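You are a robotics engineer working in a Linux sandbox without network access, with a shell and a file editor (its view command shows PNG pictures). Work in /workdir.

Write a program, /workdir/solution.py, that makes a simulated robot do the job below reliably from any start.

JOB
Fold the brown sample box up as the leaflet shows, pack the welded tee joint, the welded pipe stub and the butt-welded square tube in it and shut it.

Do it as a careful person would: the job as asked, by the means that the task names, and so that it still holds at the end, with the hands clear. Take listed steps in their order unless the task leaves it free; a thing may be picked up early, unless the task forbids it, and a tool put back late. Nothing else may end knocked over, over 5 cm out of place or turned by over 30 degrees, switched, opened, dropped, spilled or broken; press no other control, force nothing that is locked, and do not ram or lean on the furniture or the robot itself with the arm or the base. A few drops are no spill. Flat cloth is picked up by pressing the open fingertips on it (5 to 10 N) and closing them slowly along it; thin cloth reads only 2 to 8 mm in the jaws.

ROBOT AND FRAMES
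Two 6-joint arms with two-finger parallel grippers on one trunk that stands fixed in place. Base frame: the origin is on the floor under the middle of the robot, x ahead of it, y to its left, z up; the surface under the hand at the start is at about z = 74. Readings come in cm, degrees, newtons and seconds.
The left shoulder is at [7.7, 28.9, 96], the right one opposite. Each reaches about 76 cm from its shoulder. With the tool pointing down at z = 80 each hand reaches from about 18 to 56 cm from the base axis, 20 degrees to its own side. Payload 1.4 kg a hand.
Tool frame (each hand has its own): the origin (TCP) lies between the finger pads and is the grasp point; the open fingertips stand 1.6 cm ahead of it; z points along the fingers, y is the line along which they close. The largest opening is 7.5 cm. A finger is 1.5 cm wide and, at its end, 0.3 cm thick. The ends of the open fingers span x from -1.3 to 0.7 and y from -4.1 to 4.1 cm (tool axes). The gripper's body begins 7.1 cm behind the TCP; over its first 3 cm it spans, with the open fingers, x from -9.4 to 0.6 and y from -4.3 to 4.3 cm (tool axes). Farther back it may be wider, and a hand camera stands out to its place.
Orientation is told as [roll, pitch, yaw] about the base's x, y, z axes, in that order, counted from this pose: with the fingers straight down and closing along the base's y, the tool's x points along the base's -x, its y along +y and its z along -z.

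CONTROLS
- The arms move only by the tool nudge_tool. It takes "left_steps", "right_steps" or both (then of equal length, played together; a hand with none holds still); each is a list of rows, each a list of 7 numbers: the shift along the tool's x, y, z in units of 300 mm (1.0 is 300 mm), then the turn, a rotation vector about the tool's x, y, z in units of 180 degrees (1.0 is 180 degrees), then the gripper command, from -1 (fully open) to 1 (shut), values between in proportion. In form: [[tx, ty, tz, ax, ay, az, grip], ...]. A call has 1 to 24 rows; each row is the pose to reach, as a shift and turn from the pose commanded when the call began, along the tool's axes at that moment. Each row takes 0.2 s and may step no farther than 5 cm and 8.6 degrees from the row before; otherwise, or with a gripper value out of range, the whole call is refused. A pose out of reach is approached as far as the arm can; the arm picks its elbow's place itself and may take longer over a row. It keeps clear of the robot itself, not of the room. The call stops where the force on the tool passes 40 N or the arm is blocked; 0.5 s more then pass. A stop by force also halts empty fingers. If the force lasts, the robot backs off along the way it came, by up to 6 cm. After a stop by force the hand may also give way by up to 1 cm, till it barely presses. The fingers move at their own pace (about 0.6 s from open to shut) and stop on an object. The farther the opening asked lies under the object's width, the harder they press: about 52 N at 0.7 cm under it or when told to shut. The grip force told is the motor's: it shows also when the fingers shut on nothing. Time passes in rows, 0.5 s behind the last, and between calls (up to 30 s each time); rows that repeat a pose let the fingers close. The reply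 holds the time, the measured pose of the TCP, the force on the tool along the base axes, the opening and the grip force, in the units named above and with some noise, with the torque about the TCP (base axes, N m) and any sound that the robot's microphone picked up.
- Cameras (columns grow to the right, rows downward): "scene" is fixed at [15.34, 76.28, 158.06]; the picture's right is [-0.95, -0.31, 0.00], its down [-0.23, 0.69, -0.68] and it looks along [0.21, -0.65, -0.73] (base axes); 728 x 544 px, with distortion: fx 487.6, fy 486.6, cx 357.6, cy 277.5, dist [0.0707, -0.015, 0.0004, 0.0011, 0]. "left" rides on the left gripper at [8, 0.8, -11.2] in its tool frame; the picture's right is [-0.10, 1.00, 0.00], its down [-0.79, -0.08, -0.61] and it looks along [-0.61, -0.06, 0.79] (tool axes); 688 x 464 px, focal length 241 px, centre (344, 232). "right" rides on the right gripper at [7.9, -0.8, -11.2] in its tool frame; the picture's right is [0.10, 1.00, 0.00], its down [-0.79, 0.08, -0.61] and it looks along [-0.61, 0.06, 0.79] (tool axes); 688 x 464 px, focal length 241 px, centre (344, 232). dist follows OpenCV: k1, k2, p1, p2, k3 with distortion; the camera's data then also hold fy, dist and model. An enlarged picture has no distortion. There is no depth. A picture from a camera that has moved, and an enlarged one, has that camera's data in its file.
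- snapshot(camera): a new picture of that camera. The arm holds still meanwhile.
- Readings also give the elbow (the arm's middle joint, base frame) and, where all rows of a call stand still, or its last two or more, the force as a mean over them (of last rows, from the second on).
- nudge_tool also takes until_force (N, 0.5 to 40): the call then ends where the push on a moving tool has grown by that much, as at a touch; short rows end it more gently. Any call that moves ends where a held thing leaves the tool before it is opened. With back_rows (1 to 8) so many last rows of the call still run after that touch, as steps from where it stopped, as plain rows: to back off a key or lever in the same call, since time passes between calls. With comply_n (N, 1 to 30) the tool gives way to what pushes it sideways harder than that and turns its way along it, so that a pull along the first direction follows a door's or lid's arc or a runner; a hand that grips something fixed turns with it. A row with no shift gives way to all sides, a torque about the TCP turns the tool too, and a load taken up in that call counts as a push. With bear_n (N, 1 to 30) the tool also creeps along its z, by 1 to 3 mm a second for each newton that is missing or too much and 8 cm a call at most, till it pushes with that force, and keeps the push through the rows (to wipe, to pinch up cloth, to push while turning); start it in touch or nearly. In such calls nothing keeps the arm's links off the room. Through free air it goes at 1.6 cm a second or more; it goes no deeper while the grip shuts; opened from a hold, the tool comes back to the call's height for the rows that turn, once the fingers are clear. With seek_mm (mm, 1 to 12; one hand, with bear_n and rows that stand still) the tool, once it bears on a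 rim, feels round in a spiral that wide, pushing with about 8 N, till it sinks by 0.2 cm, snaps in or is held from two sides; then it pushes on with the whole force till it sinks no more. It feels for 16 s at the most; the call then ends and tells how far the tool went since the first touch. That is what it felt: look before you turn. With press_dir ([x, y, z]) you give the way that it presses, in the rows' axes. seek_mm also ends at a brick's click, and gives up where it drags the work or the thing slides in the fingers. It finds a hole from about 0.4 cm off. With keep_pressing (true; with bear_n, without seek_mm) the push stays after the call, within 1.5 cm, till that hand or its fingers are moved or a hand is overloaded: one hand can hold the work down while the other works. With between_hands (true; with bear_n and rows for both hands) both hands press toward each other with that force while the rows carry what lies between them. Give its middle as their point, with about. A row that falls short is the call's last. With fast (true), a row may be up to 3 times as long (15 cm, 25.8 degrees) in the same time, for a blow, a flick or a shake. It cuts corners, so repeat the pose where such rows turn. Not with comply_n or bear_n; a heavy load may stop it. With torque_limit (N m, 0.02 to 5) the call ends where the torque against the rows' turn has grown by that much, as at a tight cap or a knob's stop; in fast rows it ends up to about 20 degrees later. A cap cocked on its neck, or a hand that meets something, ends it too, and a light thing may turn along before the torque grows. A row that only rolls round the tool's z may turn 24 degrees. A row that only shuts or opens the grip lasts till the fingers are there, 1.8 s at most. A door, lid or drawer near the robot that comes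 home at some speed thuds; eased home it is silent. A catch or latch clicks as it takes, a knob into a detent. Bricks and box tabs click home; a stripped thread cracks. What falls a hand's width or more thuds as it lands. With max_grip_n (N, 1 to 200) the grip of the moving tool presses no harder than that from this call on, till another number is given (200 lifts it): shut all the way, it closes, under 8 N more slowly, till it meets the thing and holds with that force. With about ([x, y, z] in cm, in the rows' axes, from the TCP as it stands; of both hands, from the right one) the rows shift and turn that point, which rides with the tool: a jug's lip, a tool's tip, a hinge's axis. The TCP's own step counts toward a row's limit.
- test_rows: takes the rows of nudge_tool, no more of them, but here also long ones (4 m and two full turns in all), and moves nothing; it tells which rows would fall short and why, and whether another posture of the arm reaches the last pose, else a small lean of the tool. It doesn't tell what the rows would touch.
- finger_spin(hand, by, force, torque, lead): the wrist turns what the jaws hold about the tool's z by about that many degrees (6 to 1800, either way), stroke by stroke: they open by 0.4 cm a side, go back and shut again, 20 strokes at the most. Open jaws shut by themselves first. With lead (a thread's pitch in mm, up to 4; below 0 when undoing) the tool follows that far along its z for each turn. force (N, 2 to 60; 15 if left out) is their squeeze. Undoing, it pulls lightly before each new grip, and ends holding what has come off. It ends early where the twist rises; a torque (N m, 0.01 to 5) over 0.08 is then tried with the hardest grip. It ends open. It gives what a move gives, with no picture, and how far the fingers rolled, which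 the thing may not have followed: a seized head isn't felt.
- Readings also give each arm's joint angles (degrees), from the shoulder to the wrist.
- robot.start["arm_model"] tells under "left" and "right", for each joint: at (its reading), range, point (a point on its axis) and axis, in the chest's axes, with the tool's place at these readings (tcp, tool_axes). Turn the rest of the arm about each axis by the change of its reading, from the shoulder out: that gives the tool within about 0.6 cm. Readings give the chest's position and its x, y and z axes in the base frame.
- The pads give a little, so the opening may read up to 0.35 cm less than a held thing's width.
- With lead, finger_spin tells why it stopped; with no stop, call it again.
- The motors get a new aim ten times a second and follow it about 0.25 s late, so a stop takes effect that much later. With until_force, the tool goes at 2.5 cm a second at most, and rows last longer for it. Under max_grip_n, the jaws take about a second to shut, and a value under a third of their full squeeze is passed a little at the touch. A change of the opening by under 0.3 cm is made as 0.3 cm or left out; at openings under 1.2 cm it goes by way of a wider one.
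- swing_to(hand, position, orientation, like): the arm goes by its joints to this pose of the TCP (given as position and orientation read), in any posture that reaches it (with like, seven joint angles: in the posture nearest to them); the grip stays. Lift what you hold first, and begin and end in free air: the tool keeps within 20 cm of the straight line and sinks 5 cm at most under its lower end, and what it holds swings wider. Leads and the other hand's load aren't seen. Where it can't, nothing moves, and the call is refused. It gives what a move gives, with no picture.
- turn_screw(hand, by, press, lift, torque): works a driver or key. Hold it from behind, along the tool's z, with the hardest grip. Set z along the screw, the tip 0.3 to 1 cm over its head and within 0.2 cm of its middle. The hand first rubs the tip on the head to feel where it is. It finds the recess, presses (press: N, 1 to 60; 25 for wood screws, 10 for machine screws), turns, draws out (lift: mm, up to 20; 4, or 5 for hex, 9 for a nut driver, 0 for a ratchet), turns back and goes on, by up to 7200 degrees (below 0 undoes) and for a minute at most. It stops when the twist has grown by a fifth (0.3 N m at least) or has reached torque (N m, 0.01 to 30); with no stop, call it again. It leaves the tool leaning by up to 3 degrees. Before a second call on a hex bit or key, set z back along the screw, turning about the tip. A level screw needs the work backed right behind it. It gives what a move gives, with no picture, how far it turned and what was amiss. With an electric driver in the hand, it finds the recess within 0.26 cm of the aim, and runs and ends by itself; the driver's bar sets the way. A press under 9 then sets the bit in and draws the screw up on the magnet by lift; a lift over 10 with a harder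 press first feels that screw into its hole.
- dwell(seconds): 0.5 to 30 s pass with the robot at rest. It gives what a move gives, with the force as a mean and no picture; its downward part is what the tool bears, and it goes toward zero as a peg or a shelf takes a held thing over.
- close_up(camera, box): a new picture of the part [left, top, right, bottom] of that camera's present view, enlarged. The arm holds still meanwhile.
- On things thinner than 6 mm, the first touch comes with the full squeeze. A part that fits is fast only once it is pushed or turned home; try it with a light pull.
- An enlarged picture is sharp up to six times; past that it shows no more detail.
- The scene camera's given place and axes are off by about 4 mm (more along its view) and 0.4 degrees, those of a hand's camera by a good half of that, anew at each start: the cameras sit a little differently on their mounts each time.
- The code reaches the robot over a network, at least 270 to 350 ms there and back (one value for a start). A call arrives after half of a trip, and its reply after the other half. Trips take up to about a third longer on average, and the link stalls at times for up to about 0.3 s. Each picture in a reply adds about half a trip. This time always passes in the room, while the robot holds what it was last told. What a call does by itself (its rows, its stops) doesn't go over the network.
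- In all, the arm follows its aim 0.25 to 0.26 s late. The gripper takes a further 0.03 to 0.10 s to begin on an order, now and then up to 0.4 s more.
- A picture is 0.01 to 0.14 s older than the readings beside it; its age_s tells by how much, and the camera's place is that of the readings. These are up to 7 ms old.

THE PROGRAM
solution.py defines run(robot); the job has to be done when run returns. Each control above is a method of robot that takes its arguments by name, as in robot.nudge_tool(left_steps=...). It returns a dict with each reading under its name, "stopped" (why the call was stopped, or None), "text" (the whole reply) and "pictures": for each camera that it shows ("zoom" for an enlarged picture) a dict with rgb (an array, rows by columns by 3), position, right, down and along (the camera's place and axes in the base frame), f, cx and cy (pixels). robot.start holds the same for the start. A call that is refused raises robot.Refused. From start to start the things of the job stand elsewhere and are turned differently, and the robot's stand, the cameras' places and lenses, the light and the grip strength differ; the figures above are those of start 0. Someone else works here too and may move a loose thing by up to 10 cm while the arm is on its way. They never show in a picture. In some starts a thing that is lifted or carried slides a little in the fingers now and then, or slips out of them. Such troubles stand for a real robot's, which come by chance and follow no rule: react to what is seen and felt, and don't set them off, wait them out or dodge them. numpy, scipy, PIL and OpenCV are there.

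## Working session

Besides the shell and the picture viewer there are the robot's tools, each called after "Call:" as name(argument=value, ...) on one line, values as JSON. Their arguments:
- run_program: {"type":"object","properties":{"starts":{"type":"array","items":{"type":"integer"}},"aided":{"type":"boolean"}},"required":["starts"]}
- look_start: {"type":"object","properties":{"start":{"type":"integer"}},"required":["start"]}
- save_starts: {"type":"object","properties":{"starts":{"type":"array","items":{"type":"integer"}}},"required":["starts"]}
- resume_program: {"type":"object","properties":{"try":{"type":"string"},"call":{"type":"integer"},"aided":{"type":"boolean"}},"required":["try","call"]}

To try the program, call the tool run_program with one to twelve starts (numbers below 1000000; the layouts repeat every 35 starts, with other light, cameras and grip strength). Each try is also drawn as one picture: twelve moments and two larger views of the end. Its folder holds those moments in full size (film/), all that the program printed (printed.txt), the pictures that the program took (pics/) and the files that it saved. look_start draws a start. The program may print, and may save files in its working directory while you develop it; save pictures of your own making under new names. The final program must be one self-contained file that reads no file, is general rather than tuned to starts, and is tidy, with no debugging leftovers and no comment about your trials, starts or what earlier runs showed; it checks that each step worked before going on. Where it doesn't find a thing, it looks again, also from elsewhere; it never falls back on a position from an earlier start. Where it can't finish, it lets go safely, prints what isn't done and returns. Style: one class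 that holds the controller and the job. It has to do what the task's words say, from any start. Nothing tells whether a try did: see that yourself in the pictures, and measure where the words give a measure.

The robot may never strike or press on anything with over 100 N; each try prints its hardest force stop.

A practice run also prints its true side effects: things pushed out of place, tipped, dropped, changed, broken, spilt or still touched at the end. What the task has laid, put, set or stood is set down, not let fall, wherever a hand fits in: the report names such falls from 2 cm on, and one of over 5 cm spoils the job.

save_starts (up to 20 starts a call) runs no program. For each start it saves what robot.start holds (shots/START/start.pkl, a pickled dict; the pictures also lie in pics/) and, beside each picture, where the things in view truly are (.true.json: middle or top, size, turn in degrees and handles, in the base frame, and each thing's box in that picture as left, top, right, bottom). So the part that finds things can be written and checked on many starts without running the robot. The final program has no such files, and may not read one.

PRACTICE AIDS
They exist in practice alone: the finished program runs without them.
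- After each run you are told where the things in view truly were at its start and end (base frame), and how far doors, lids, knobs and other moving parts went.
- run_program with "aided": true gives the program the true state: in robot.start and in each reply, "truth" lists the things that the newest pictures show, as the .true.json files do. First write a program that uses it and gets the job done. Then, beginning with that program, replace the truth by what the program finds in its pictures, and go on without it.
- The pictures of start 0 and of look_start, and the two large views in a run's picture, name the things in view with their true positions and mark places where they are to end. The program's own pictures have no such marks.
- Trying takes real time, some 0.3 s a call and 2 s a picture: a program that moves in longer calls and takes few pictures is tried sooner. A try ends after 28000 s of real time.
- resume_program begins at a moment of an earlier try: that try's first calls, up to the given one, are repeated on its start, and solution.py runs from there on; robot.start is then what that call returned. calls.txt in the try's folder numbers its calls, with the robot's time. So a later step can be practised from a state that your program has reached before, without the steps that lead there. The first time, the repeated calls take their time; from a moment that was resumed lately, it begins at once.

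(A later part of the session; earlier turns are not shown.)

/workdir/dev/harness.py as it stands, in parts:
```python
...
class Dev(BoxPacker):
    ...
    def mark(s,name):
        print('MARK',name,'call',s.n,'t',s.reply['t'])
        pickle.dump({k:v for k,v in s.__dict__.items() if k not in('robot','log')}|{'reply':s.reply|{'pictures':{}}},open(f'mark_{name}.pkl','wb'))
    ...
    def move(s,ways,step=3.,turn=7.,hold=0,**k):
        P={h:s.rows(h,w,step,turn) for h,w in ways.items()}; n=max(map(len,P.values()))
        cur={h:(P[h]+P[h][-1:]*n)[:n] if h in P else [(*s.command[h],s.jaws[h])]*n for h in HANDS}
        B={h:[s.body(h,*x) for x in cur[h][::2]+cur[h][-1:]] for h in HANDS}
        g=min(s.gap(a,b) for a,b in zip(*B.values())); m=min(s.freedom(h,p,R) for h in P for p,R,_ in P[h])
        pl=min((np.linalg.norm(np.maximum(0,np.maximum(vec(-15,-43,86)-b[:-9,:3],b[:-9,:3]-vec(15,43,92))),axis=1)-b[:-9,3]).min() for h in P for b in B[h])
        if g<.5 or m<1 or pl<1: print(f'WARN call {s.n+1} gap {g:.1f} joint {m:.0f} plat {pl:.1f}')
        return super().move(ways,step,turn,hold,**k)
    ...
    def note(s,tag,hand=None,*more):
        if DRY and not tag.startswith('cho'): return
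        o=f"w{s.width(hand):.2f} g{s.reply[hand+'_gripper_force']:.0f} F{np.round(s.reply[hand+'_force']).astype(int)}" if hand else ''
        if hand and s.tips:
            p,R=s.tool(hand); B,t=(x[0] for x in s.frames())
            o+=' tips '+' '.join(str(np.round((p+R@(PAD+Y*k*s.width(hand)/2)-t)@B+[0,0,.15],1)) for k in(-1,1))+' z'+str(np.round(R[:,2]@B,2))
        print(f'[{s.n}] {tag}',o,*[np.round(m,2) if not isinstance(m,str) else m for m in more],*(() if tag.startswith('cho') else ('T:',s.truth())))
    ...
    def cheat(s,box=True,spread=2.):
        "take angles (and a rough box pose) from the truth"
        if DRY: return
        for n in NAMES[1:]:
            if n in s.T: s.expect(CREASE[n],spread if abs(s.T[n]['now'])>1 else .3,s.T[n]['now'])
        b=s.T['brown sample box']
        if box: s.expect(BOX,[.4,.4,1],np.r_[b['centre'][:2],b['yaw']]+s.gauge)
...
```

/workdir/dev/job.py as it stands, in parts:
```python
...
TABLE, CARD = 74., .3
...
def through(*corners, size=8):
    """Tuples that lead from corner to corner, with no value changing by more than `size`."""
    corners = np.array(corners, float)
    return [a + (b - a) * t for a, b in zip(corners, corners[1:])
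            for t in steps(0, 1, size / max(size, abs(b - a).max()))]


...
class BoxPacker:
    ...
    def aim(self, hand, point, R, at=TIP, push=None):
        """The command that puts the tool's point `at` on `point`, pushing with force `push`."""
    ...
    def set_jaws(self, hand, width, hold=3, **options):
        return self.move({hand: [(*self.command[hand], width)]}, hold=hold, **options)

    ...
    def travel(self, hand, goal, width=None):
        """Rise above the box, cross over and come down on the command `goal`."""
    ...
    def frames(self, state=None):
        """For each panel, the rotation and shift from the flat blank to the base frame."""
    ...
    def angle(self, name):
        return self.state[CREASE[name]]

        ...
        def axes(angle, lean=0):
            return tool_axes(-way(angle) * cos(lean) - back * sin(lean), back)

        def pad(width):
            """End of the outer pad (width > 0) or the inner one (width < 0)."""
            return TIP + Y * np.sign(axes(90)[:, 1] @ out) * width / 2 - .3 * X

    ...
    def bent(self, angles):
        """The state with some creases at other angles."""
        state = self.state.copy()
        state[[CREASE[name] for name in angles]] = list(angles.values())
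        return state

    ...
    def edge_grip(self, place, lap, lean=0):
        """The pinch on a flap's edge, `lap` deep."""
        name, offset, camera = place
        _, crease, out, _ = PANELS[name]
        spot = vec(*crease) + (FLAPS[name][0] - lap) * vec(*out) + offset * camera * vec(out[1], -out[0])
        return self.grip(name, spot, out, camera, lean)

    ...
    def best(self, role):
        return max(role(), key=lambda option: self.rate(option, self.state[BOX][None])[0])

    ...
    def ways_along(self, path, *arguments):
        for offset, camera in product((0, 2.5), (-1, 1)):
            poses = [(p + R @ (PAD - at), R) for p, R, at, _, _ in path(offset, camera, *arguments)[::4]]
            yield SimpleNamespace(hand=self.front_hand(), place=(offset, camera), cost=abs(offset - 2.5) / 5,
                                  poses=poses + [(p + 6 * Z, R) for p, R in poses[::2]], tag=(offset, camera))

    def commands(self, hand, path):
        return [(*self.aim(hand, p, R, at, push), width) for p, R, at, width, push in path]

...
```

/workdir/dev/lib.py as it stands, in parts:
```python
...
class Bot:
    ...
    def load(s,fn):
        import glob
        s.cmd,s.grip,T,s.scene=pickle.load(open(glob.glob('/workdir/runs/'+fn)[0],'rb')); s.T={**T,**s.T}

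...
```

```bash
cd /workdir && cat src/e_fold.py src/f_plan.py src/g_steps.py
```

```text
    # ------------------------------------------------------------------ folding one flap

    def flap(self, name, offset, camera):
        """A flap seen from a place along its crease; the hand's camera is on side `camera`."""
        parent, (u, v), (du, dv), _ = PANELS[name]
        turns, shifts = self.frames()
        R, t = turns[NAMES.index(parent)], shifts[NAMES.index(parent)]
        out, up = R @ vec(du, dv, 0), R[:, 2]
        back = camera * np.cross(out, up)

        def way(angle):
            return out * cos(angle) + up * sin(angle)

        def axes(angle, lean=0):
            return tool_axes(-way(angle) * cos(lean) - back * sin(lean), back)

        def pad(width):
            """End of the outer pad (width > 0) or the inner one (width < 0)."""
            return TIP + Y * np.sign(axes(90)[:, 1] @ out) * width / 2 - .3 * X

        return SimpleNamespace(name=name, hinge=R @ vec(u, v, 0) + t + offset * back, out=out, up=up,
                               length=FLAPS.get(name, [0])[0], back=back, way=way, axes=axes, pad=pad)

    def touch_down(self, hand, point, R, at, push, load_at=None):
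        """Come down gently on a surface and bear on it."""
        self.move({hand: [self.aim(hand, point - .4 * Z, R, at)]}, step=.5, hold=1)
        load_at = at if load_at is None else load_at
        landed = self.point(hand, load_at)
        self.move({hand: [self.aim(hand, landed, R, load_at, -push * Z)]}, step=1, hold=1)

    def straddle(self, hand, flap, angle, inset, push):
        """Bear on the card `inset` behind a crease, with the other finger beyond the flap's edge."""
        outside = flap.length * cos(angle) + .65
        width, R = min(OPEN, outside + inset), flap.axes(86)
        start = flap.hinge + outside * flap.out - CARD / 2 * Z
        above = self.aim(hand, start + (1.5 + flap.length * sin(angle)) * Z, R, flap.pad(width))
        near = self.aim(hand, start + 1.3 * Z, R, flap.pad(width))
        self.move({hand: [(*above, width), above, near]}, step=1.5, hold=1)
        self.settle(hand, near)
        self.touch_down(hand, start, R, flap.pad(width), push, flap.pad(-width * .6))
        return width, self.point(hand, flap.pad(-width))

    def break_crease(self, hand, flap, angle, inset, roll=34, push=22):
        """Bend a low flap up: one finger bears down behind the crease, the other lifts the edge."""
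        width, pivot = self.straddle(hand, flap, angle, inset, push)
        reach, force = flap.length * cos(angle), -Z * push - 5 * flap.out
        self.move({hand: [(*self.aim(hand, pivot + .2 * w * flap.out, flap.axes(86), flap.pad(-.6 * w), force), w)
                          for w in (width, reach - .1)]}, hold=5, max_grip_n=12.5)
        width = self.width(hand)
        self.note('closed', hand)
        pivot = self.point(hand, flap.pad(-width))
        way = [(*self.aim(hand, pivot, flap.axes(90 + a), flap.pad(-width + a / 130),
                          force * np.interp(a, [14, 40], [1, .7])), reach - .5)
               for a in np.linspace(-4, roll, 8)]
        way.append(self.aim(hand, pivot, flap.axes(90 + roll), flap.pad(-width), force / 2))
        self.move({hand: way}, turn=8)
        self.note('rolled', hand)
        pivot, width = self.point(hand, flap.pad(-self.width(hand))), min(OPEN, width + 1)
        self.move({hand: [(*self.aim(hand, pivot, flap.axes(90 + roll / 2), flap.pad(-width), -2 * Z), width),
                          self.aim(hand, pivot + 6 * Z, flap.axes(90), flap.pad(-width))]}, max_grip_n=200)

    def grab(self, hand, flap, angle, push=18):
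        """Shut the jaws on a half-raised flap, which stands it up. Returns how deep it is held."""
        width, pivot = self.straddle(hand, flap, angle, .6, push)
        R, along, across = flap.axes(87), flap.way(87), flap.way(-3)

        def edge(a):
            return flap.hinge + flap.length * flap.way(a) + CARD / 2 * flap.way(a - 90)

        lap = edge(angle)[2] - TABLE
        contact = min(CARD + lap * np.tan(np.radians(87 - angle)), flap.length)
        flex = pivot - (edge(angle) - lap * along + across * (.65 - width))
        way = [(*self.command[hand], width)]
        for w in np.r_[steps(width - .65, contact, .4), steps(contact, .6, .3), 0]:
            a = max(angle, 87 - atan2(max(w - CARD, 0), lap))
            share = np.interp(a, [30, 65], [1, .3])
            pad = edge(a) - lap * along - across * w + share * flex
            way.append((*self.aim(hand, pad, R, flap.pad(-w), -Z * push * share), w))
        self.move({hand: way}, hold=3, max_grip_n=200)
        self.note('grabbed', hand, lap)
        return lap

    def swing(self, hand, flap, lap, angles):
        """Turn a flap that is held `lap` deep about its crease."""
        self.move({hand: [self.aim(hand, flap.hinge + (flap.length - lap) * flap.way(a),
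                                   flap.axes(a), flap.pad(0), -3 * Z) for a in angles]}, turn=5, hold=1)

    def press_over(self, hand, flap, angle, goal, roll=30, push=20):
        """Over-fold a raised flap: one finger holds the card down, the other closes over the flap."""
        width, pivot = self.straddle(hand, flap, angle, flap.length + .4, push)
        shut = (width - flap.length * cos(angle) - .65) * sin(goal) / sin(goal - roll) + .1
        way = [(-3, width)] + [(a, width - a / roll) for a in steps(0, roll, 4)]
        way += [(roll, w) for w in steps(width - 1, shut, .4)] + [(roll, shut)] * 3
        way = [(*self.aim(hand, pivot, flap.axes(90 + a), flap.pad(-w + a / 130),
                          -push * Z - flap.out * np.interp(w, [shut, 3, 5], [2, 4, 1])), w) for a, w in way]
        self.move({hand: way}, turn=4, max_grip_n=25)
        self.note('over', hand)
        self.move({hand: [(*self.aim(hand, pivot + rise * Z, flap.axes(90 + a), flap.pad(-w), -force * Z), w)
                          for a, w, rise, force in ((roll, width - 1.5, 0, push * .6), (0, width - 1, 0, 2),
                                                    (0, width - 1, flap.length + 2, 0))]},
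                  step=1.5, max_grip_n=200)

    def let_go(self, hand, width=3., back=5.):
        self.set_jaws(hand, width, hold=2)
        p, R = self.tool(hand)
        self.move({hand: [self.aim(hand, p - back * R[:, 2], R, 0 * TIP)]})

    # ------------------------------------------------------------------ holding the work down

    def hold_down(self, hand, spot, R, push=10):
        """Bear on the card with shut fingers, and stay there."""
        at = TIP + X * (.3 if R[2, 0] < 0 else -.9)
        self.travel(hand, self.aim(hand, spot + 2 * Z, R, at), 0)
        self.touch_down(hand, spot, R, at, push)

    def lift_off(self, hand, up=6):
        p, R = self.tool(hand)
        self.move({hand: [self.aim(hand, p, R, 0 * TIP), self.aim(hand, p + up * Z, R, 0 * TIP)]}, step=2)

    # ------------------------------------------------------------------ pinching and turning

    def bent(self, angles):
        """The state with some creases at other angles."""
        state = self.state.copy()
        state[[CREASE[name] for name in angles]] = list(angles.values())
        return state

    @staticmethod
    def grip(name, uv, out, camera, lean=0):
        """A pinch on a panel at uv, from direction `out`, given in the blank's own axes."""
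        out = vec(*out, 0)
        back = camera * np.cross(out, Z)
        return NAMES.index(name), vec(*uv, 0), tool_axes(-out * cos(lean) - back * sin(lean), back)

    def edge_grip(self, place, lap, lean=0):
        """The pinch on a flap's edge, `lap` deep."""
        name, offset, camera = place
        _, crease, out, _ = PANELS[name]
        spot = vec(*crease) + (FLAPS[name][0] - lap) * vec(*out) + offset * camera * vec(out[1], -out[0])
        return self.grip(name, spot, out, camera, lean)

    def slope(self, place):
        """How steeply a flap's edge stands over its crease."""
        flap = self.flap(*place)
        rise = self.gripped(self.edge_grip(place, 0))[0] - flap.hinge
        return atan2(rise[2], np.sign(rise @ flap.out) * np.linalg.norm(rise[:2]))

    def holds_card(self, hand):
        return .12 < self.width(hand) < .9

    def gripped(self, grip, state=None):
        """Place of the fingertips and tool axes for a pinch."""
        panel, spot, axes = grip
        turns, shifts = self.frames(state)
        return turns[panel] @ spot + shifts[panel], turns[panel] @ axes

    def pinch(self, hand, grip, angles, width=4.):
        """Come down over a standing panel and shut the fingers, bringing creases to `angles`."""
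        def ends():
            return self.gripped(grip)[0], *self.gripped(grip, self.bent(angles))

        here, there, R = ends()
        self.travel(hand, self.aim(hand, here - 5.5 * R[:, 2], R, PAD), width)
        self.look(hand)
        here, there, R = ends()
        self.move({hand: [self.aim(hand, here - back * R[:, 2], R, PAD) for back in (3.5, 0)]}, step=1.5, hold=1)
        self.move({hand: [(*self.aim(hand, here + (there - here) * t, R, PAD), width * (1 - t))
                          for t in steps(0, 1, .2)]}, hold=3)
        self.note('pinched', hand)

    def carry(self, hand, grip, states, push=1.5):
        """Take the box through these states by a pinched panel, bearing down on the bench."""
        self.move({hand: [self.aim(hand, *self.gripped(grip, state), PAD, -push * Z)
                          for state in states]}, turn=6, hold=1)

    # ------------------------------------------------------------------ choosing how and where

    def displaced(self, places, points, axes=None):
        """Points (and tool axes) that ride with the box, if it stood at each of `places`."""
        x, y, yaw = self.state[BOX]
        turns = Rotation.from_euler('z', places[:, 2:] - yaw, degrees=True).as_matrix()
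        points = (points - vec(x, y, 0)) @ np.swapaxes(turns, 1, 2) + places[:, None] * [1, 1, 0]
        return points if axes is None else (points, turns[:, None] @ axes)

    def free_places(self):
        """Places (x, y, yaw) to which the box can be slid without meeting anything."""
        here = self.state[BOX]
        places = np.stack(np.meshgrid(np.arange(30, 51, 1.5), np.arange(-2, 29, 3),
                                      np.arange(-28, 36, 7)), -1).reshape(-1, 3)
        places[:, 2] = here[2] + wrap(places[:, 2] - here[2], 180)
        rim = self.placed(self.frames(), self.edges[::3], 200 * Z)[0]

        def room(places):
            points = self.displaced(places, rim)
            rooms = [self.clearance(points).min(1), points[..., 0].mean(1) - self.bench_edge - 4]
            rooms += [np.linalg.norm(points[..., :2] - part.centre, axis=-1).min(1) - part.radius
                      for part in self.parts]
            return np.array(rooms)

        needed = np.minimum(room(here[None]) - .2, 1.5)
        free = [(room(here + (places - here) * t) >= needed).all(0) for t in (.25, .5, .75, 1)]
        return places[np.all(free, 0)]

    def rate(self, option, places):
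        """Score of a way of doing a step, for each place of the box."""
        points, axes = (np.array(part) for part in zip(*option.poses))
        ease = self.ease(option.hand, *self.displaced(places, points, axes)).min(1)
        return np.interp(ease, [-200, 8, 16], [-200, 8, 9]) - option.cost

    def best(self, role):
        return max(role(), key=lambda option: self.rate(option, self.state[BOX][None])[0])

    def choose(self, *roles):
        """For each role, the best of the ways it lists; the box is slid to where all go well."""
        for _ in range(3 if max(map(self.angle, ('left side', 'right side'))) > 45 else 0):
            here = self.state[BOX]
            places = np.vstack([here, self.free_places()])
            effort = np.linalg.norm((places - here) * [1, 1, .3], axis=1)
            scores = np.min([np.max([self.rate(option, places) for option in role()], 0)
                             for role in roles], 0)
            best = np.argmax(scores - 3 * (effort > 0) - .15 * effort)
            self.note('choose', None, scores[0], scores[best], places[best])
            if best == 0:
                break
            self.slide_box(places[best])
        chosen = [self.best(role) for role in roles]
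        for option in chosen: self.note('chose', None, option.hand, str(option.tag), self.rate(option, self.state[BOX][None])[0])
        for hand in set(HANDS) - {chosen[0].hand}:
            self.park(hand)
        return chosen

    def slide_box(self, goal):
        """Pinch a raised side and slide the box to the place `goal`."""
        options = []
        for name, su in (('left side', -1), ('right side', 1)):
            if self.angle(name) < 45:
                continue
            for hand, v, camera, lean, angle in product(HANDS, (-3, 0, 3), (-1, 1), (-20, 0, 20), (88,)):
                grip = self.grip(name, (su * 13.3, v), (su, 0), camera, lean)
                state = self.bent({name: angle})
                point, R = self.gripped(grip, state)
                options.append(SimpleNamespace(hand=hand, grip=grip, state=state, angles={name: angle},
                                               poses=[(point, R), (point + 6 * Z, R)],
                                               cost=abs(lean) / 20 + abs(v) / 10))
        here = self.state[BOX]
        for share in (1, .6, .3):
            places = here + np.linspace(0, share, 12)[:, None] * (goal - here)
            best = max(options, key=lambda option: self.rate(option, places).min())
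            if self.rate(best, places).min() > 1:
                break
        self.park(OTHER[best.hand])
        self.pinch(best.hand, best.grip, best.angles)
        places = np.linspace(self.state[BOX], places[-1], 12)
        states = np.tile(self.bent(best.angles), (len(places), 1))
        states[:, BOX] = places
        self.carry(best.hand, best.grip, states, push=0)
        self.let_go(best.hand, 4.5)
        self.state[BOX] = places[-1]
        self.moved(1)
        self.look(best.hand)

    # ------------------------------------------------------------------ the steps of the leaflet

    def ways_to_lift(self, name, tops):
        """Hands and places for lifting a flap by its edge and turning it to one of `tops`."""
        for hand, offset, camera, top in product(HANDS, FLAPS[name][1], (-1, 1), tops):
            flap = self.flap(name, offset, camera)
            poses = [(flap.hinge + out * flap.out + up * Z, flap.axes(angle)) for out, up, angle in
                     ((2.5, 0, 86), (2.5, 8, 90), (2, 2, 124), (-2, 0, 86), (-2, 8, 90))]
            poses.append((flap.hinge + (flap.length - 1.5) * flap.way(top), flap.axes(top)))
            yield SimpleNamespace(hand=hand, name=name, place=(name, offset, camera), top=top, poses=poses,
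                                  cost=abs(offset) / 10 + (max(tops) - top) / 15, tag=(name, offset, camera, top))

    def take_flap(self, hand, place):
        """Get a flap between the pads. Returns how deep it is held, or 0 if it was missed."""
        name, offset, camera = place
        flap = self.flap(*place)
        if self.angle(name) > 48:
            self.pinch(hand, self.edge_grip(place, 1.7), {name: 87})
            return 1.7 * self.holds_card(hand)
        self.travel(hand, self.aim(hand, flap.hinge + 2 * flap.out + 7 * Z, flap.axes(90)), OPEN)
        self.look(hand)
        for _ in range(4):
            if self.slope(place) >= 11.5:
                break
            self.break_crease(hand, self.flap(*place), self.slope(place), .35 if name == 'inner wall' else 1.2)
            self.moved(.6, {name: (self.angle(name) + 11, 8)})
            self.look(hand)
            self.note('broken')
        return self.grab(hand, self.flap(*place), self.slope(place)) * self.holds_card(hand)

    def fold_flap(self, names, tops, upright):
        """Fold the handiest of these flaps over far enough that it stays at `upright` degrees."""
        for _ in range(5):
            way, = self.choose(lambda: (way for name in names for way in self.ways_to_lift(name, tops)))
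            hand, name, names = way.hand, way.name, [way.name]
            lap = self.take_flap(hand, way.place)
            top = way.top if lap < 3 else min(way.top, 125)
            if lap:
                self.swing(hand, self.flap(*way.place), lap, steps(87, top, 8))
                self.call('dwell', seconds=10); self.note('top', hand)
                self.swing(hand, self.flap(*way.place), lap, steps(top, 85, 8))
            self.let_go(hand, 6, 5)
            self.moved(1, {name: (.6 * (top - 12) if lap else 15, 30)})
            self.look(hand); self.note('swung')
            for _ in range(3 if way.top == min(tops) else 0):
                if not 48 < self.angle(name) < upright:
                    break
                self.press_over(hand, self.flap(*way.place), self.angle(name), 170)
                self.moved(.7, {name: (self.angle(name) + 12, 20)})
                self.look(hand); self.note('pressed')
            if self.angle(name) >= upright:
                return name
            raise Trouble('dev')
        raise Trouble(f'the {name} does not stay up')

    def fold_ear(self, name):
        """Pinch an ear from above and twist it in."""
        side, (u, v), _, _ = PANELS[name]
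        su, sv = np.sign(u), np.sign(v)

        def ways():
            for hand, camera, stand in product(HANDS, (-1, 1), (80, 87)):
                grip = self.grip(name, (su * 13.6, sv * 12.3), (su, 0), camera)
                poses = [self.gripped(grip, self.bent({side: stand, name: a})) for a in (0, 40, 80, 120, 155)]
                yield SimpleNamespace(hand=hand, grip=grip, stand=stand, cost=(87 - stand) / 10, tag=(camera, stand),
                                      poses=poses + [(p + 6 * Z, R) for p, R in poses[:3:2]])

        way, = self.choose(ways)
        hand, grip = way.hand, way.grip

        def states(*angles):
            return [self.bent({side: way.stand, name: a}) for a in np.concatenate(angles)]

        self.pinch(hand, grip, {side: way.stand})
        self.carry(hand, grip, states(steps(self.angle(name), 155, 10)), 5)
        self.carry(hand, grip, states(steps(155, 90, 10)), 3)
        self.let_go(hand, 2.5, 4)
        self.moved(.6, {name: (75, 30), side: (self.angle(side), 3)})
        self.look(hand)
        self.note('ear')

    def rolled(self, wall, curl):
        """The state with the front wall at `wall` and the inner wall turned by `curl` from it."""
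        top = .55 * curl
        return self.bent({'front wall': wall, 'wall top': top, 'inner wall': curl - top})

    def front_hand(self):
        return 'right' if cos(self.state[BOX[2]]) > 0 else 'left'

    def ways_to_hold(self):
        """Ways for the other hand to hold the base down while the front is worked on."""
        base = self.frames()[0][0]
        for camera, lean, tilt in product((-1, 1), (-15, 0, 15), (20, 30)):
            R = tool_axes(base @ vec(sin(lean), -sin(tilt), -1), camera * base @ X)
            spot = (2 * camera, 2.5)
            p = self.on('base', *spot)
            yield SimpleNamespace(hand=OTHER[self.front_hand()], spot=spot, R=R, poses=[(p, R), (p + 8 * Z, R)],
                                  cost=abs(lean) / 10 + (30 - tilt) / 10, tag=(camera, lean, tilt))

    def lift_path(self, offset, camera, wall0, curl0):
        """Rows (place, tool axes, point of the tool, opening, push) that lift the front by its edge."""
        flap, path = self.flap('front wall', offset, camera), []
        panel, spot, _ = self.edge_grip(('inner wall', offset, camera), 0)
        for wall, curl, lap, tool, width, inward, up in through(
                (wall0, curl0, 1.2, 86, 6, 6, -1), (wall0 + 10, curl0 + 12, 1.2, 68, 6, 6, 1),
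                (45, curl0 + 12, 1.5, 68, 5, 4, 0), (88, curl0 + 12, 1.8, 87, 4, 4, 0), size=5):
            turns, shifts = self.frames(self.rolled(wall, curl))
            tip = turns[panel] @ (spot - CARD / 2 * Z) + shifts[panel] - lap * flap.way(tool)
            tip[2] = max(tip[2], TABLE)
            path.append((tip, flap.axes(tool), flap.pad(width), width, up * Z - inward * flap.out))
        return path

    def roll_path(self, offset, camera, wall0, curl0):
        """Rows (place, tool axes, point of the tool, opening, push) that roll the front in."""
        flap, path = self.flap('front wall', offset, camera), []
        panel, spot, _ = self.edge_grip(('inner wall', offset, camera), 0)
        for wall, curl, away, tool, width, press in through(
                (wall0, curl0, 2.2, 72, 2, 0), (wall0, curl0, .4, 72, 2, 0), (84, curl0 + 12, .3, 72, 5, 2),
                (88, 92, 0, 82, 6, 4), size=6):
            turns, shifts = self.frames(self.rolled(wall, curl))
            tip = turns[panel] @ (spot - CARD / 2 * Z) + shifts[panel] - 1.7 * flap.way(max(wall + curl, 86))
            path.append((tip + away * flap.out, flap.axes(tool), flap.pad(-width), width,
                         press * flap.way(wall + curl + 90)))
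        for inside, height, tool, width, press in through(
                (3.8, 5, 84, 5.4, 6), (3.8, 4, 88, 4.6, 8), (3.7, 2.6, 90, 4, 9), (2.4, 1.9, 90, 2.6, 6),
                (1.6, 1.7, 90, 1.8, 4), (.8, 1.6, 90, .9, 2), size=.7):
            path.append((flap.hinge - inside * flap.out + height * Z, flap.axes(tool),
                         flap.pad(-width), width, -press * Z))
        return path

    def ways_along(self, path, *arguments):
        for offset, camera in product((0, 2.5), (-1, 1)):
            poses = [(p + R @ (PAD - at), R) for p, R, at, _, _ in path(offset, camera, *arguments)[::4]]
            yield SimpleNamespace(hand=self.front_hand(), place=(offset, camera), cost=abs(offset - 2.5) / 5,
                                  poses=poses + [(p + 6 * Z, R) for p, R in poses[::2]], tag=(offset, camera))

    def commands(self, hand, path):
        return [(*self.aim(hand, p, R, at, push), width) for p, R, at, width, push in path]

    def curl(self):
        return self.angle('wall top') + self.angle('inner wall')

    def crease_front(self):
        """Bend the wall top's crease a little, so that a finger fits under the front's edge."""
        way, = self.choose(lambda: self.ways_to_lift('wall top', (90,)))
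        hand, place = way.hand, way.place
        flap = self.flap(*place)
        self.travel(hand, self.aim(hand, flap.hinge + 2 * flap.out + 7 * Z, flap.axes(90)), OPEN)
        self.look(hand)
        for _ in range(4):
            if self.slope(place) >= 2.5:
                return
            self.break_crease(hand, self.flap(*place), self.slope(place), 1.1, 28)
            self.moved(.6, {'wall top': (self.angle("wall top") + 3, 4)})
            self.look(hand)
            self.note('broken')

    def raise_front(self):
        """Lift the front wall by its edge while the other hand holds the base."""
        way, holder, _ = self.choose(lambda: self.ways_along(self.lift_path, 0, 4), self.ways_to_hold,
                                     lambda: self.ways_along(self.roll_path, 48, 15))
        hand = way.hand
        p, R, at, width, _ = self.lift_path(*way.place, 0, 4)[0]
        self.travel(hand, self.aim(hand, p + 6 * Z, R, at), width)
        self.look(hand)
        self.hold_down(holder.hand, self.on('base', *holder.spot, CARD / 2), holder.R, 20); self.mark('held')
        self.lift_front(way)

    def lift_front(self, way):
        hand, flap = way.hand, self.flap('front wall', *way.place)
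        path = self.lift_path(*way.place, self.angle('front wall'), self.curl())
        p, R, at, width, _ = path[0]
        start = p + .8 * flap.out
        near = self.aim(hand, start + 1.3 * Z, R, at)
        self.move({hand: [near]}, step=1.5, hold=1)
        self.settle(hand, near)
        self.touch_down(hand, start, R, at, 2); self.note('down', hand)
        commands = self.commands(hand, path)
        self.move({hand: commands[:1]}, step=.7, hold=2); self.note('against', hand)
        for part in np.array_split(np.arange(1, len(path)), 4):
            self.move({hand: [commands[i] for i in part]}, hold=0); self.note('lift', hand)
        self.move({hand: [self.aim(hand, p, R, at) for p, R, at, _, _ in path[:-12:-2]]})
        self.lift_off(hand, 5)
        self.moved(.7, {'front wall': (40, 20), 'wall top': (self.angle('wall top'), 5)})
        self.look(hand); self.note('raised')

    def roll_front(self):
        angles = self.angle('front wall'), self.curl()
        way = self.best(lambda: self.ways_along(self.roll_path, *angles))
        hand = way.hand
        path = self.commands(hand, self.roll_path(*way.place, *angles))
        self.travel(hand, path[0][:2], path[0][2])
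        for part in np.array_split(np.arange(1, len(path)), 10):
            self.move({hand: [path[i] for i in part]}, hold=0); self.note('roll', hand)
        self.set_jaws(hand, 0); self.note('squeezed', hand); self.mark('sq')
        self.let_go(hand, 3.5, 6); self.note('done')
```

```bash
cd /workdir && cat dev/harness.py dev/build.py dev/dry.py solution.py; ls runs | tail -20; ls runs/063_start27 runs/063_start27/*| head -80
```

```text
import sys,pickle,os,time,json; sys.path.insert(0,'/workdir/dev')
import runpy; runpy.run_path('/workdir/dev/build.py')
from job import *
import job
np.set_printoptions(precision=2,suppress=True,linewidth=200)
SHORT={n:''.join(w[0] for w in n.split()).upper() for n in NAMES}
VERBOSE,FIX=False,True
DRY=bool(os.environ.get('DRY'))
class Dev(BoxPacker):
    def __init__(s,robot,resume=None):
        s.n=0; s.T={}; s.k=0; s.log=[]
        if resume:
            run,name=resume; s.__dict__.update(pickle.load(open(f'/workdir/runs/{run}/mark_{name}.pkl','rb'))); s.robot=robot; s.log=[]
            if DRY: robot.resume(s)
        else: super().__init__(robot)
        s.take(robot.start)
    def take(s,r):
        for t in r.get('truth') or []: s.T[t['name'].replace('brown sample box ','')]=t
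    def mark(s,name):
        print('MARK',name,'call',s.n,'t',s.reply['t'])
        pickle.dump({k:v for k,v in s.__dict__.items() if k not in('robot','log')}|{'reply':s.reply|{'pictures':{}}},open(f'mark_{name}.pkl','wb'))
    def call(s,name,**k):
        s.n+=1; r=super().call(name,**k); s.take(r)
        if r.get('stopped'): print('STOPPED',s.n,r['stopped'][:70])
        for l in r.get('text','').split('\n'):
            if l and not l.startswith(('t:','left_','right_','chest','left joints','right joints','taken','stop')) and 'its own' not in l: print('NOTE',s.n,l[:200])
        return r
    def move(s,ways,step=3.,turn=7.,hold=0,**k):
        P={h:s.rows(h,w,step,turn) for h,w in ways.items()}; n=max(map(len,P.values()))
        cur={h:(P[h]+P[h][-1:]*n)[:n] if h in P else [(*s.command[h],s.jaws[h])]*n for h in HANDS}
        B={h:[s.body(h,*x) for x in cur[h][::2]+cur[h][-1:]] for h in HANDS}
        g=min(s.gap(a,b) for a,b in zip(*B.values())); m=min(s.freedom(h,p,R) for h in P for p,R,_ in P[h])
        pl=min((np.linalg.norm(np.maximum(0,np.maximum(vec(-15,-43,86)-b[:-9,:3],b[:-9,:3]-vec(15,43,92))),axis=1)-b[:-9,3]).min() for h in P for b in B[h])
        if g<.5 or m<1 or pl<1: print(f'WARN call {s.n+1} gap {g:.1f} joint {m:.0f} plat {pl:.1f}')
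        return super().move(ways,step,turn,hold,**k)
    def truth(s):
        b=s.T.get('brown sample box')
        if not b: return ''
        return ' '.join(f"{SHORT[n]}={s.T[n]['now']:.0f}" for n in NAMES[1:] if n in s.T and abs(s.T[n]['now'])>=1.5)+f" |{b['centre'][0]},{b['centre'][1]},{b['yaw']:.0f}"+(f" tilt {b['tilt']} z{b['centre'][2]}" if b['tilt'] else '')
    def est(s): return ' '.join(f"{SHORT[n]}={s.angle(n):.0f}" for n in NAMES[1:] if abs(s.angle(n))>=1.5)+' |%.1f,%.1f,%.1f'%tuple(s.state[BOX])
    def note(s,tag,hand=None,*more):
        if DRY and not tag.startswith('cho'): return
        o=f"w{s.width(hand):.2f} g{s.reply[hand+'_gripper_force']:.0f} F{np.round(s.reply[hand+'_force']).astype(int)}" if hand else ''
        if hand and s.tips:
            p,R=s.tool(hand); B,t=(x[0] for x in s.frames())
            o+=' tips '+' '.join(str(np.round((p+R@(PAD+Y*k*s.width(hand)/2)-t)@B+[0,0,.15],1)) for k in(-1,1))+' z'+str(np.round(R[:,2]@B,2))
        print(f'[{s.n}] {tag}',o,*[np.round(m,2) if not isinstance(m,str) else m for m in more],*(() if tag.startswith('cho') else ('T:',s.truth())))
    def overlay(s,view,tag=''):
        cam=s.camera(view); im=view['rgb'].copy(); e,px,_,_,on=s.visible_edges(cam,s.frames(),s.edges)
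        for p,o in zip(px,on): cv2.circle(im,(int(p[0]),int(p[1])),1,(255,0,0) if o else (0,255,0),-1)
        cv2.putText(im,tag,(4,18),0,.6,(255,255,0),2); return im[...,::-1]
    def errors(s):
        b=s.T.get('brown sample box')
        if not b or not hasattr(s,'gauge'): return np.zeros(3),{}
        d=s.state[BOX]-s.gauge-np.r_[b['centre'][:2],b['yaw']]; d[2]=wrap(d[2])
        return d,{n:s.angle(n)-s.T[n]['now'] for n in NAMES[1:] if n in s.T}
    def track(s,views):
        if DRY: return [100]*len(views)
        pickle.dump(([{k:x for k,x in v.items() if k not in('light','tone')} for v in views],{k:v for k,v in s.__dict__.items() if k not in('robot','log','scene')}|{'reply':s.reply|{'pictures':0}}),open(f'view_{s.n:03d}.pkl','wb'))
        t=time.process_time(); m=super().track(views); t=time.process_time()-t; d,e=s.errors()
        cv2.imwrite(f'ov_{s.n:03d}.png',np.hstack([cv2.resize(i,(i.shape[1]*464//i.shape[0],464)) for i in (s.overlay(v,f'{s.n}') for v in views)]))
        bad=abs(d[:2]).max()>.9 or abs(d[2])>2.5 or any(abs(x)>9 for x in e.values())
        if bad or VERBOSE: print(f'[{s.n}] look {m}',np.round(d,1),*[f'{SHORT[n]}{x:+.0f}' for n,x in e.items() if abs(x)>2.5],'BAD'*int(bad))
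        if bad and FIX: s.cheat()
        return m
    def peek(s,hand):
        if s.peeking and not DRY: s.call('snapshot',camera=hand)
    peeking=False; tips=False
    def cheat(s,box=True,spread=2.):
        "take angles (and a rough box pose) from the truth"
        if DRY: return
        for n in NAMES[1:]:
            if n in s.T: s.expect(CREASE[n],spread if abs(s.T[n]['now'])>1 else .3,s.T[n]['now'])
        b=s.T['brown sample box']
        if box: s.expect(BOX,[.4,.4,1],np.r_[b['centre'][:2],b['yaw']]+s.gauge)
    def room27(s):
        s.leaflet,s.bench_edge,s.bench_end=(60.5,-.07,-4),21,-45; s.parts=[SimpleNamespace(centre=vec(*c),radius=4) for c in((27,-19),(38,-20),(48,-16))]
    def begin(s):
        V=[s.view(c,s.robot.start['pictures'][c]) for c in ('scene','left','right')]
        for v in V[1:]: s.find_fingertips(v)
        s.find_blank(V); b=s.T['brown sample box']; s.gauge=(s.state[BOX]-np.r_[b['centre'][:2],b['yaw']])*[1,1,0]
class Mock:
    class Refused(Exception): pass
    def __init__(s,n):
        s.start=pickle.load(open(f'/workdir/shots/{n%35}/start.pkl','rb')); T={}
        for c in ['scene','left','right']:
            for t in json.load(open(f'/workdir/shots/{n%35}/pics/000_{c}.true.json'))['things']: T[t['name']]=t
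        s.start['truth']=list(T.values()); s.r=dict(s.start); s.r['text']=''
        s.c={h:(np.array(s.start[h+'_position']),Rotation.from_euler('xyz',s.start[h+'_orientation'],degrees=True).as_matrix()@DOWN) for h in HANDS}
    def resume(s,b):
        s.c=dict(b.command); s.start=dict(s.start,truth=[]); s.r={**b.reply,'truth':[],'text':'','stopped':None,'pictures':s.r['pictures']}
    def nudge_tool(s,**k):
        for h in HANDS:
            if h+'_steps' in k:
                r=np.array(k[h+'_steps'][-1]); p,R=s.c[h]; s.c[h]=(p+R@r[:3]*30,R@rot(r[3:6]*180)); s.r[h+'_gripper_width']=max(.25,3.75*(1-r[6]))
                s.r[h+'_position']=list(s.c[h][0]); s.r[h+'_orientation']=list(Rotation.from_matrix(s.c[h][1]@DOWN).as_euler('xyz',degrees=True))
        return dict(s.r)
    def snapshot(s,camera): return dict(s.r)
    def close_up(s,camera,box): return {**s.r,'pictures':{**s.r['pictures'],'zoom':s.r['pictures'][camera]}}
    def dwell(s,seconds): return dict(s.r)
"""concatenate src/*.py -> dev/job.py"""
import glob
open('/workdir/dev/job.py','w').write(''.join(open(f).read() for f in sorted(glob.glob('/workdir/src/*.py'))))
import os,sys,runpy; os.environ['DRY']='1'; sys.path.insert(0,'/workdir/dev')
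import harness
os.makedirs('/tmp/dry',exist_ok=True); os.chdir('/tmp/dry')
runpy.run_path('/workdir/solution.py')['run'](harness.Mock(int(sys.argv[1])))
import sys; sys.path.insert(0,'/workdir/dev')
from harness import *
def run(robot):
    b=Dev(robot,('061_start27','sq')); b.tips=True
    b.let_go('right',3.5,6); b.moved(.5,{'front wall':(50,8),'wall top':(25,8),'inner wall':(30,15)}); b.look('right'); print(b.est()); b.mark('soft')
    b.roll_front()
044_start27
045_start27
046_start27
047_start27
048_start27
049_start27
050_start27
051_start27
052_start27
053_start27
054_start27
055_start27
056_start27
057_start27
058_start27
059_start27
060_start27
061_start27
062_start27
063_start27
runs/063_start27/calls.txt
runs/063_start27/film.png
runs/063_start27/mark_soft.pkl
runs/063_start27/mark_sq.pkl
runs/063_start27/ov_206.png
runs/063_start27/printed.txt
runs/063_start27/solution.py
runs/063_start27/view_206.pkl

runs/063_start27:
calls.txt
film
film.png
mark_soft.pkl
mark_sq.pkl
ov_206.png
pics
printed.txt
solution.py
view_206.pkl

runs/063_start27/film:
00_409s.png
01_409s.png
02_432s.png
03_432s.png
04_432s.png
05_432s.png
06_456s.png
07_456s.png
08_456s.png
09_456s.png
10_467s.png
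11_467s.png

runs/063_start27/pics:
251_zoom.json
251_zoom.png
252_right.json
252_right.png
```

View /workdir/runs/063_start27/film.png

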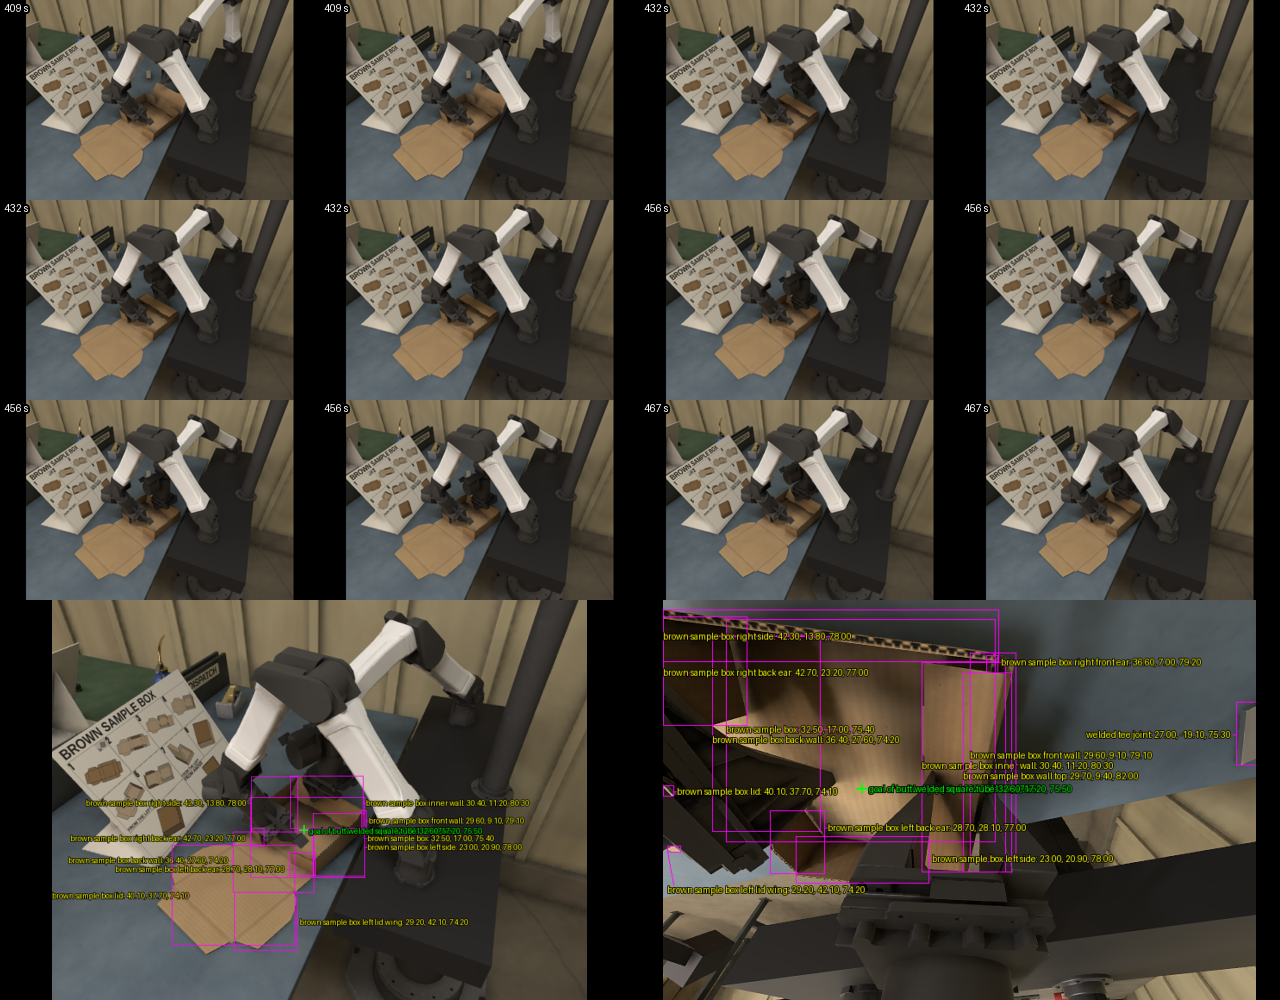

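```bash
cd /workdir && cat runs/063_start27/printed.txt; cat shots/27/pics/000_scene.true.json | python3 -c "
import json,sys
d=json.load(sys.stdin)
for t in d['things']: print(t)
"
```

```text
FW=54 WT=25 IW=32 LS=83 LFE=82 LBE=81 RS=82 RFE=81 RBE=81 |33.4,19.4,-20.5
MARK soft call 206 t 435.4
[208] roll w3.50 g0 F[-1 -3  0] tips [ 2.6 -8.4  8.6] [  2.6 -11.7   7.5] z[-0.    0.32 -0.95] T: FW=67 WT=29 IW=36 LS=82 LFE=85 LBE=81 RS=82 RFE=85 RBE=81 |33.6,19.1,-20
[209] roll w5.00 g0 F[-1 -3  2] tips [ 2.5 -6.3  7.8] [  2.5 -11.    6.2] z[-0.    0.31 -0.95] T: FW=76 WT=36 IW=43 LS=82 LFE=87 LBE=81 RS=82 RFE=87 RBE=81 |33.6,19.1,-20
[210] roll w5.79 g0 F[3 6 2] tips [ 2.6 -5.3  6.4] [  2.6 -11.    5.4] z[-0.    0.18 -0.98] T: FW=80 WT=44 IW=54 LS=82 LFE=88 LBE=81 RS=82 RFE=88 RBE=81 |33.6,19.1,-20
[211] roll w5.24 g0 F[-1 -2  6] tips [ 2.6 -4.4  5.2] [ 2.6 -9.6  4.7] z[-0.    0.09 -1.  ] T: FW=91 WT=43 IW=60 LS=84 LFE=102 LBE=81 RS=84 RFE=102 RBE=81 |33.6,19.1,-20
[212] roll w4.65 g0 F[1 1 6] tips [ 2.5 -4.5  4.9] [ 2.5 -9.2  4.6] z[ 0.    0.06 -1.  ] T: FW=91 WT=42 IW=66 LS=85 LFE=101 LBE=81 RS=85 RFE=101 RBE=81 |33.6,19.1,-20
[213] roll w4.39 g2 F[2 1 1] tips [ 2.1 -5.   1.1] [ 2.1 -9.4  1.1] z[-0.02 -0.   -1.  ] T: FW=88 WT=48 IW=92 LS=86 LFE=89 LBE=81 RS=86 RFE=89 RBE=81 |33.6,19.1,-20
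STOPPED 214 stopped in row 3 (right hand): the held thing left the tool; the comma
[215] roll w3.21 g6 F[2 2 3] tips [ 1.9 -6.6  0.5] [ 1.9 -9.8  0.6] z[-0.02 -0.04 -1.  ] T: FW=89 WT=43 IW=108 LS=86 LFE=90 LBE=80 RS=86 RFE=90 RBE=81 |33.2,18.4,-20
[216] roll w2.70 g7 F[1 3 2] tips [ 2.  -7.1  0.5] [ 2.  -9.8  0.6] z[-0.02 -0.04 -1.  ] T: FW=90 WT=44 IW=114 LS=87 LFE=90 LBE=80 RS=87 RFE=90 RBE=80 |33.2,18.4,-21
STOPPED 217 stopped in row 3 (right hand): the held thing left the tool; the comma
[218] roll w1.73 g3 F[ 3  8 -1] tips [ 2.  -7.7  0.6] [ 2.  -9.4  0.6] z[-0.02 -0.02 -1.  ] T: FW=90 WT=48 IW=122 LS=88 LFE=90 LBE=80 RS=88 RFE=90 RBE=80 |33.2,18.6,-20
STOPPED 219 stopped in row 3 (right hand): the held thing left the tool; the comma
[220] roll w0.84 g52 F[-1 -1  0] tips [ 2.1 -8.5  0.7] [ 2.1 -9.3  0.7] z[-0.02 -0.03 -1.  ] T: FW=90 WT=57 IW=122 LS=88 LFE=90 LBE=80 RS=88 RFE=90 RBE=80 |33.3,18.6,-20
[221] squeezed w0.84 g51 F[0 1 0] tips [ 2.1 -8.5  0.6] [ 2.1 -9.3  0.6] z[-0.02 -0.02 -1.  ] T: FW=90 WT=57 IW=122 LS=88 LFE=90 LBE=80 RS=88 RFE=90 RBE=80 |33.3,18.6,-20
MARK sq call 221 t 463.3
[223] done  T: FW=86 WT=37 IW=98 BW=6 L=2 LS=88 LFE=89 LBE=80 RS=88 RFE=89 RBE=75 |32.5,17.0,-20 tilt 7 z75.4
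{'name': 'brown sample box', 'centre': [42.6, 14.8, 74.1], 'size': [20.3, 17.3, 0.3], 'yaw': 8.0, 'tilt': 0, 'foot_top_z': [74.0, 74.3], 'box': [229, 259, 366, 340]}
{'name': 'welded tee joint', 'centre': [27.0, -19.1, 75.3], 'size': [7.0, 4.4, 2.7], 'yaw': 24.0, 'tilt': 0, 'foot_top_z': [74.0, 76.7], 'box': [418, 207, 454, 225]}
{'name': 'brown sample box inside', 'top': [42.5, 15.0, 74.3], 'size': [17.6, 13.6], 'yaw': 8.0}
{'name': 'welded pipe stub', 'centre': [38.2, -19.8, 75.3], 'size': [4.6, 4.6, 2.7], 'yaw': 172.0, 'tilt': 0, 'foot_top_z': [74.0, 76.7], 'box': [375, 193, 402, 214]}
{'name': 'butt-welded square tube', 'centre': [48.7, -13.4, 75.2], 'size': [8.0, 2.5, 2.5], 'yaw': 116.0, 'tilt': 0, 'foot_top_z': [74.0, 76.5], 'box': [327, 192, 340, 222]}
{'name': 'brown sample box inner wall', 'centre': [44.8, -2.3, 74.1], 'handles': [[45.1, -4.1, 74.1]], 'moves': 'turns', 'axis': [-0.99, -0.13, 0.0], 'pivot': [44.5, 0.3, 74.1], 'now': -0.0, 'shut_open': [90.0, 0.0], 'box': [278, 228, 377, 257]}
{'name': 'brown sample box left front ear', 'centre': [31.4, 2.0, 74.1], 'handles': [[32.7, -0.1, 74.1]], 'moves': 'turns', 'axis': [-0.99, -0.13, 0.0], 'pivot': [30.9, 4.9, 74.1], 'now': -0.0, 'shut_open': [90.0, 0.0], 'box': [368, 258, 396, 281]}
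{'name': 'brown sample box wall top', 'centre': [44.4, 0.7, 74.1], 'moves': 'turns', 'axis': [-0.99, -0.13, 0.0], 'pivot': [44.4, 1.0, 74.1], 'now': -0.0, 'shut_open': [90.0, 0.0], 'box': [278, 242, 372, 259]}
{'name': 'brown sample box left side', 'centre': [29.9, 13.2, 74.1], 'moves': 'turns', 'axis': [-0.13, 0.99, 0.0], 'pivot': [32.5, 13.5, 74.1], 'now': 0.0, 'shut_open': [90.0, 0.0], 'box': [341, 277, 393, 344]}
{'name': 'brown sample box front wall', 'centre': [44.1, 3.6, 74.1], 'moves': 'turns', 'axis': [-0.99, -0.13, 0.0], 'pivot': [43.7, 6.3, 74.1], 'now': -0.0, 'shut_open': [90.0, 0.0], 'box': [266, 244, 374, 276]}
{'name': 'brown sample box left back ear', 'centre': [28.4, 24.3, 74.1], 'handles': [[29.1, 26.7, 74.1]], 'moves': 'turns', 'axis': [0.99, 0.13, 0.0], 'pivot': [28.7, 21.4, 74.1], 'now': 0.0, 'shut_open': [90.0, 0.0], 'box': [333, 338, 371, 370]}
{'name': 'brown sample box back wall', 'centre': [41.1, 26.1, 74.1], 'moves': 'turns', 'axis': [0.99, 0.13, 0.0], 'pivot': [41.4, 23.4, 74.1], 'now': -0.0, 'shut_open': [90.0, 0.0], 'box': [215, 318, 341, 363]}
{'name': 'brown sample box right front ear', 'centre': [56.7, 5.4, 74.1], 'handles': [[56.6, 3.1, 74.1]], 'moves': 'turns', 'axis': [-0.99, -0.13, 0.0], 'pivot': [56.4, 8.3, 74.1], 'now': -0.0, 'shut_open': [90.0, 0.0], 'box': [242, 240, 275, 260]}
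{'name': 'brown sample box left lid wing', 'centre': [27.9, 35.6, 74.1], 'handles': [[26.2, 36.6, 74.1]], 'moves': 'turns', 'axis': [-0.13, 0.99, 0.0], 'pivot': [30.0, 35.5, 74.1], 'now': 0.0, 'shut_open': [90.0, 0.0], 'box': [297, 365, 347, 445]}
{'name': 'brown sample box right side', 'centre': [55.3, 16.5, 74.1], 'moves': 'turns', 'axis': [0.13, -0.99, 0.0], 'pivot': [52.6, 16.2, 74.1], 'now': 0.0, 'shut_open': [90.0, 0.0], 'box': [202, 256, 265, 317]}
{'name': 'brown sample box lid', 'centre': [39.6, 36.8, 74.1], 'moves': 'turns', 'axis': [0.99, 0.13, 0.0], 'pivot': [40.7, 28.7, 74.1], 'now': 0.0, 'shut_open': [90.0, 0.0], 'box': [167, 340, 329, 450]}
```

View /workdir/start0/pics/000_scene.png

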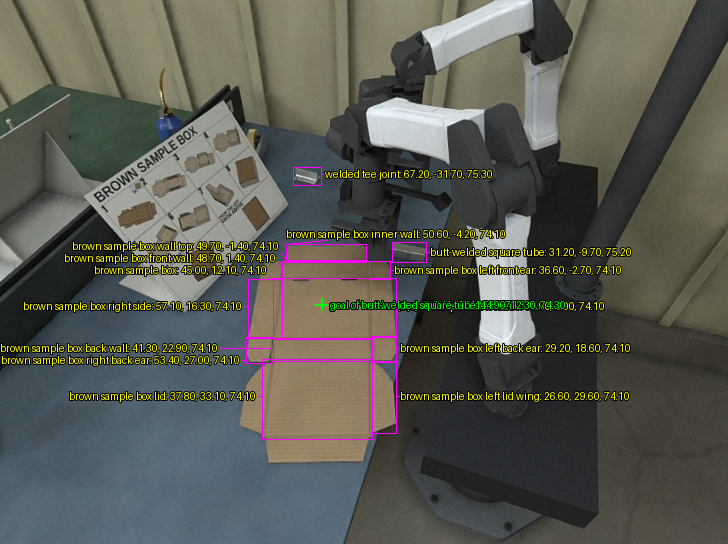

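```bash
cd /workdir
cat > solution.py <<'E'
import sys; sys.path.insert(0,'/workdir/dev')
from harness import *
def tuck_path(self, offset, camera):
    flap, path = self.flap('front wall', offset, camera), []
    panel, spot, _ = self.edge_grip(('inner wall', offset, camera), 3.7)
    w0,t0,i0=[self.angle(n) for n in ('front wall','wall top','inner wall')]
    for wall, top, inner, away, tool, width, press in through(
            (w0,t0,i0,2.2,72,3,0),(w0,t0,i0,.5,72,3,0),(82,t0+4,i0+3,.3,76,4,2),(87,50,42,.1,82,3.6,9),(87,70,47,0,85,2.9,12),(88,90,55,0,88,2.2,10),size=6):
        turns, shifts = self.frames(self.bent({'front wall':wall,'wall top':top,'inner wall':inner}))
        tip = turns[panel] @ (spot - CARD / 2 * Z) + shifts[panel]
        path.append((tip + away * flap.out, flap.axes(tool), flap.pad(-width), width, -press*Z))
    for inside, height, tool, width, press in through((1.5,4.2,88,2.2,10),(1.7,2.8,90,2.,5),(1.7,1.7,90,1.9,2),size=1):
        path.append((flap.hinge - inside * flap.out + height * Z, flap.axes(tool), flap.pad(-width), width, -press * Z))
    return path
def run(robot):
    b=Dev(robot,('063_start27','soft')); b.tips=True; b.cheat(False)
    hand='right'; place=(2.5,-1)
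    way = b.best(lambda: b.ways_along(b.roll_path, 53,58)); place=way.place; print(place)
    path = b.commands(hand, tuck_path(b,*place))
    b.travel(hand, path[0][:2], path[0][2])
    for part in np.array_split(np.arange(1, len(path)), 12):
        b.move({hand: [path[i] for i in part]}, hold=0); b.note('roll', hand)
    b.move({hand:path[-1:]},hold=2); b.note('down',hand); b.mark('down')
    flap=b.flap('front wall',*place)
    for w in (1.5,1.2,.95):
        b.move({hand:[(*b.aim(hand,flap.hinge-(w-.2)*flap.out+1.6*Z,flap.axes(90),flap.pad(-w),-2*Z),w)]},hold=3); b.note('close',hand)
    b.set_jaws(hand,3); b.note('opened',hand)
E
python3 dev/dry.py 27
```

```text
(2.5, -1)
MARK down call 220 t 435.4
```

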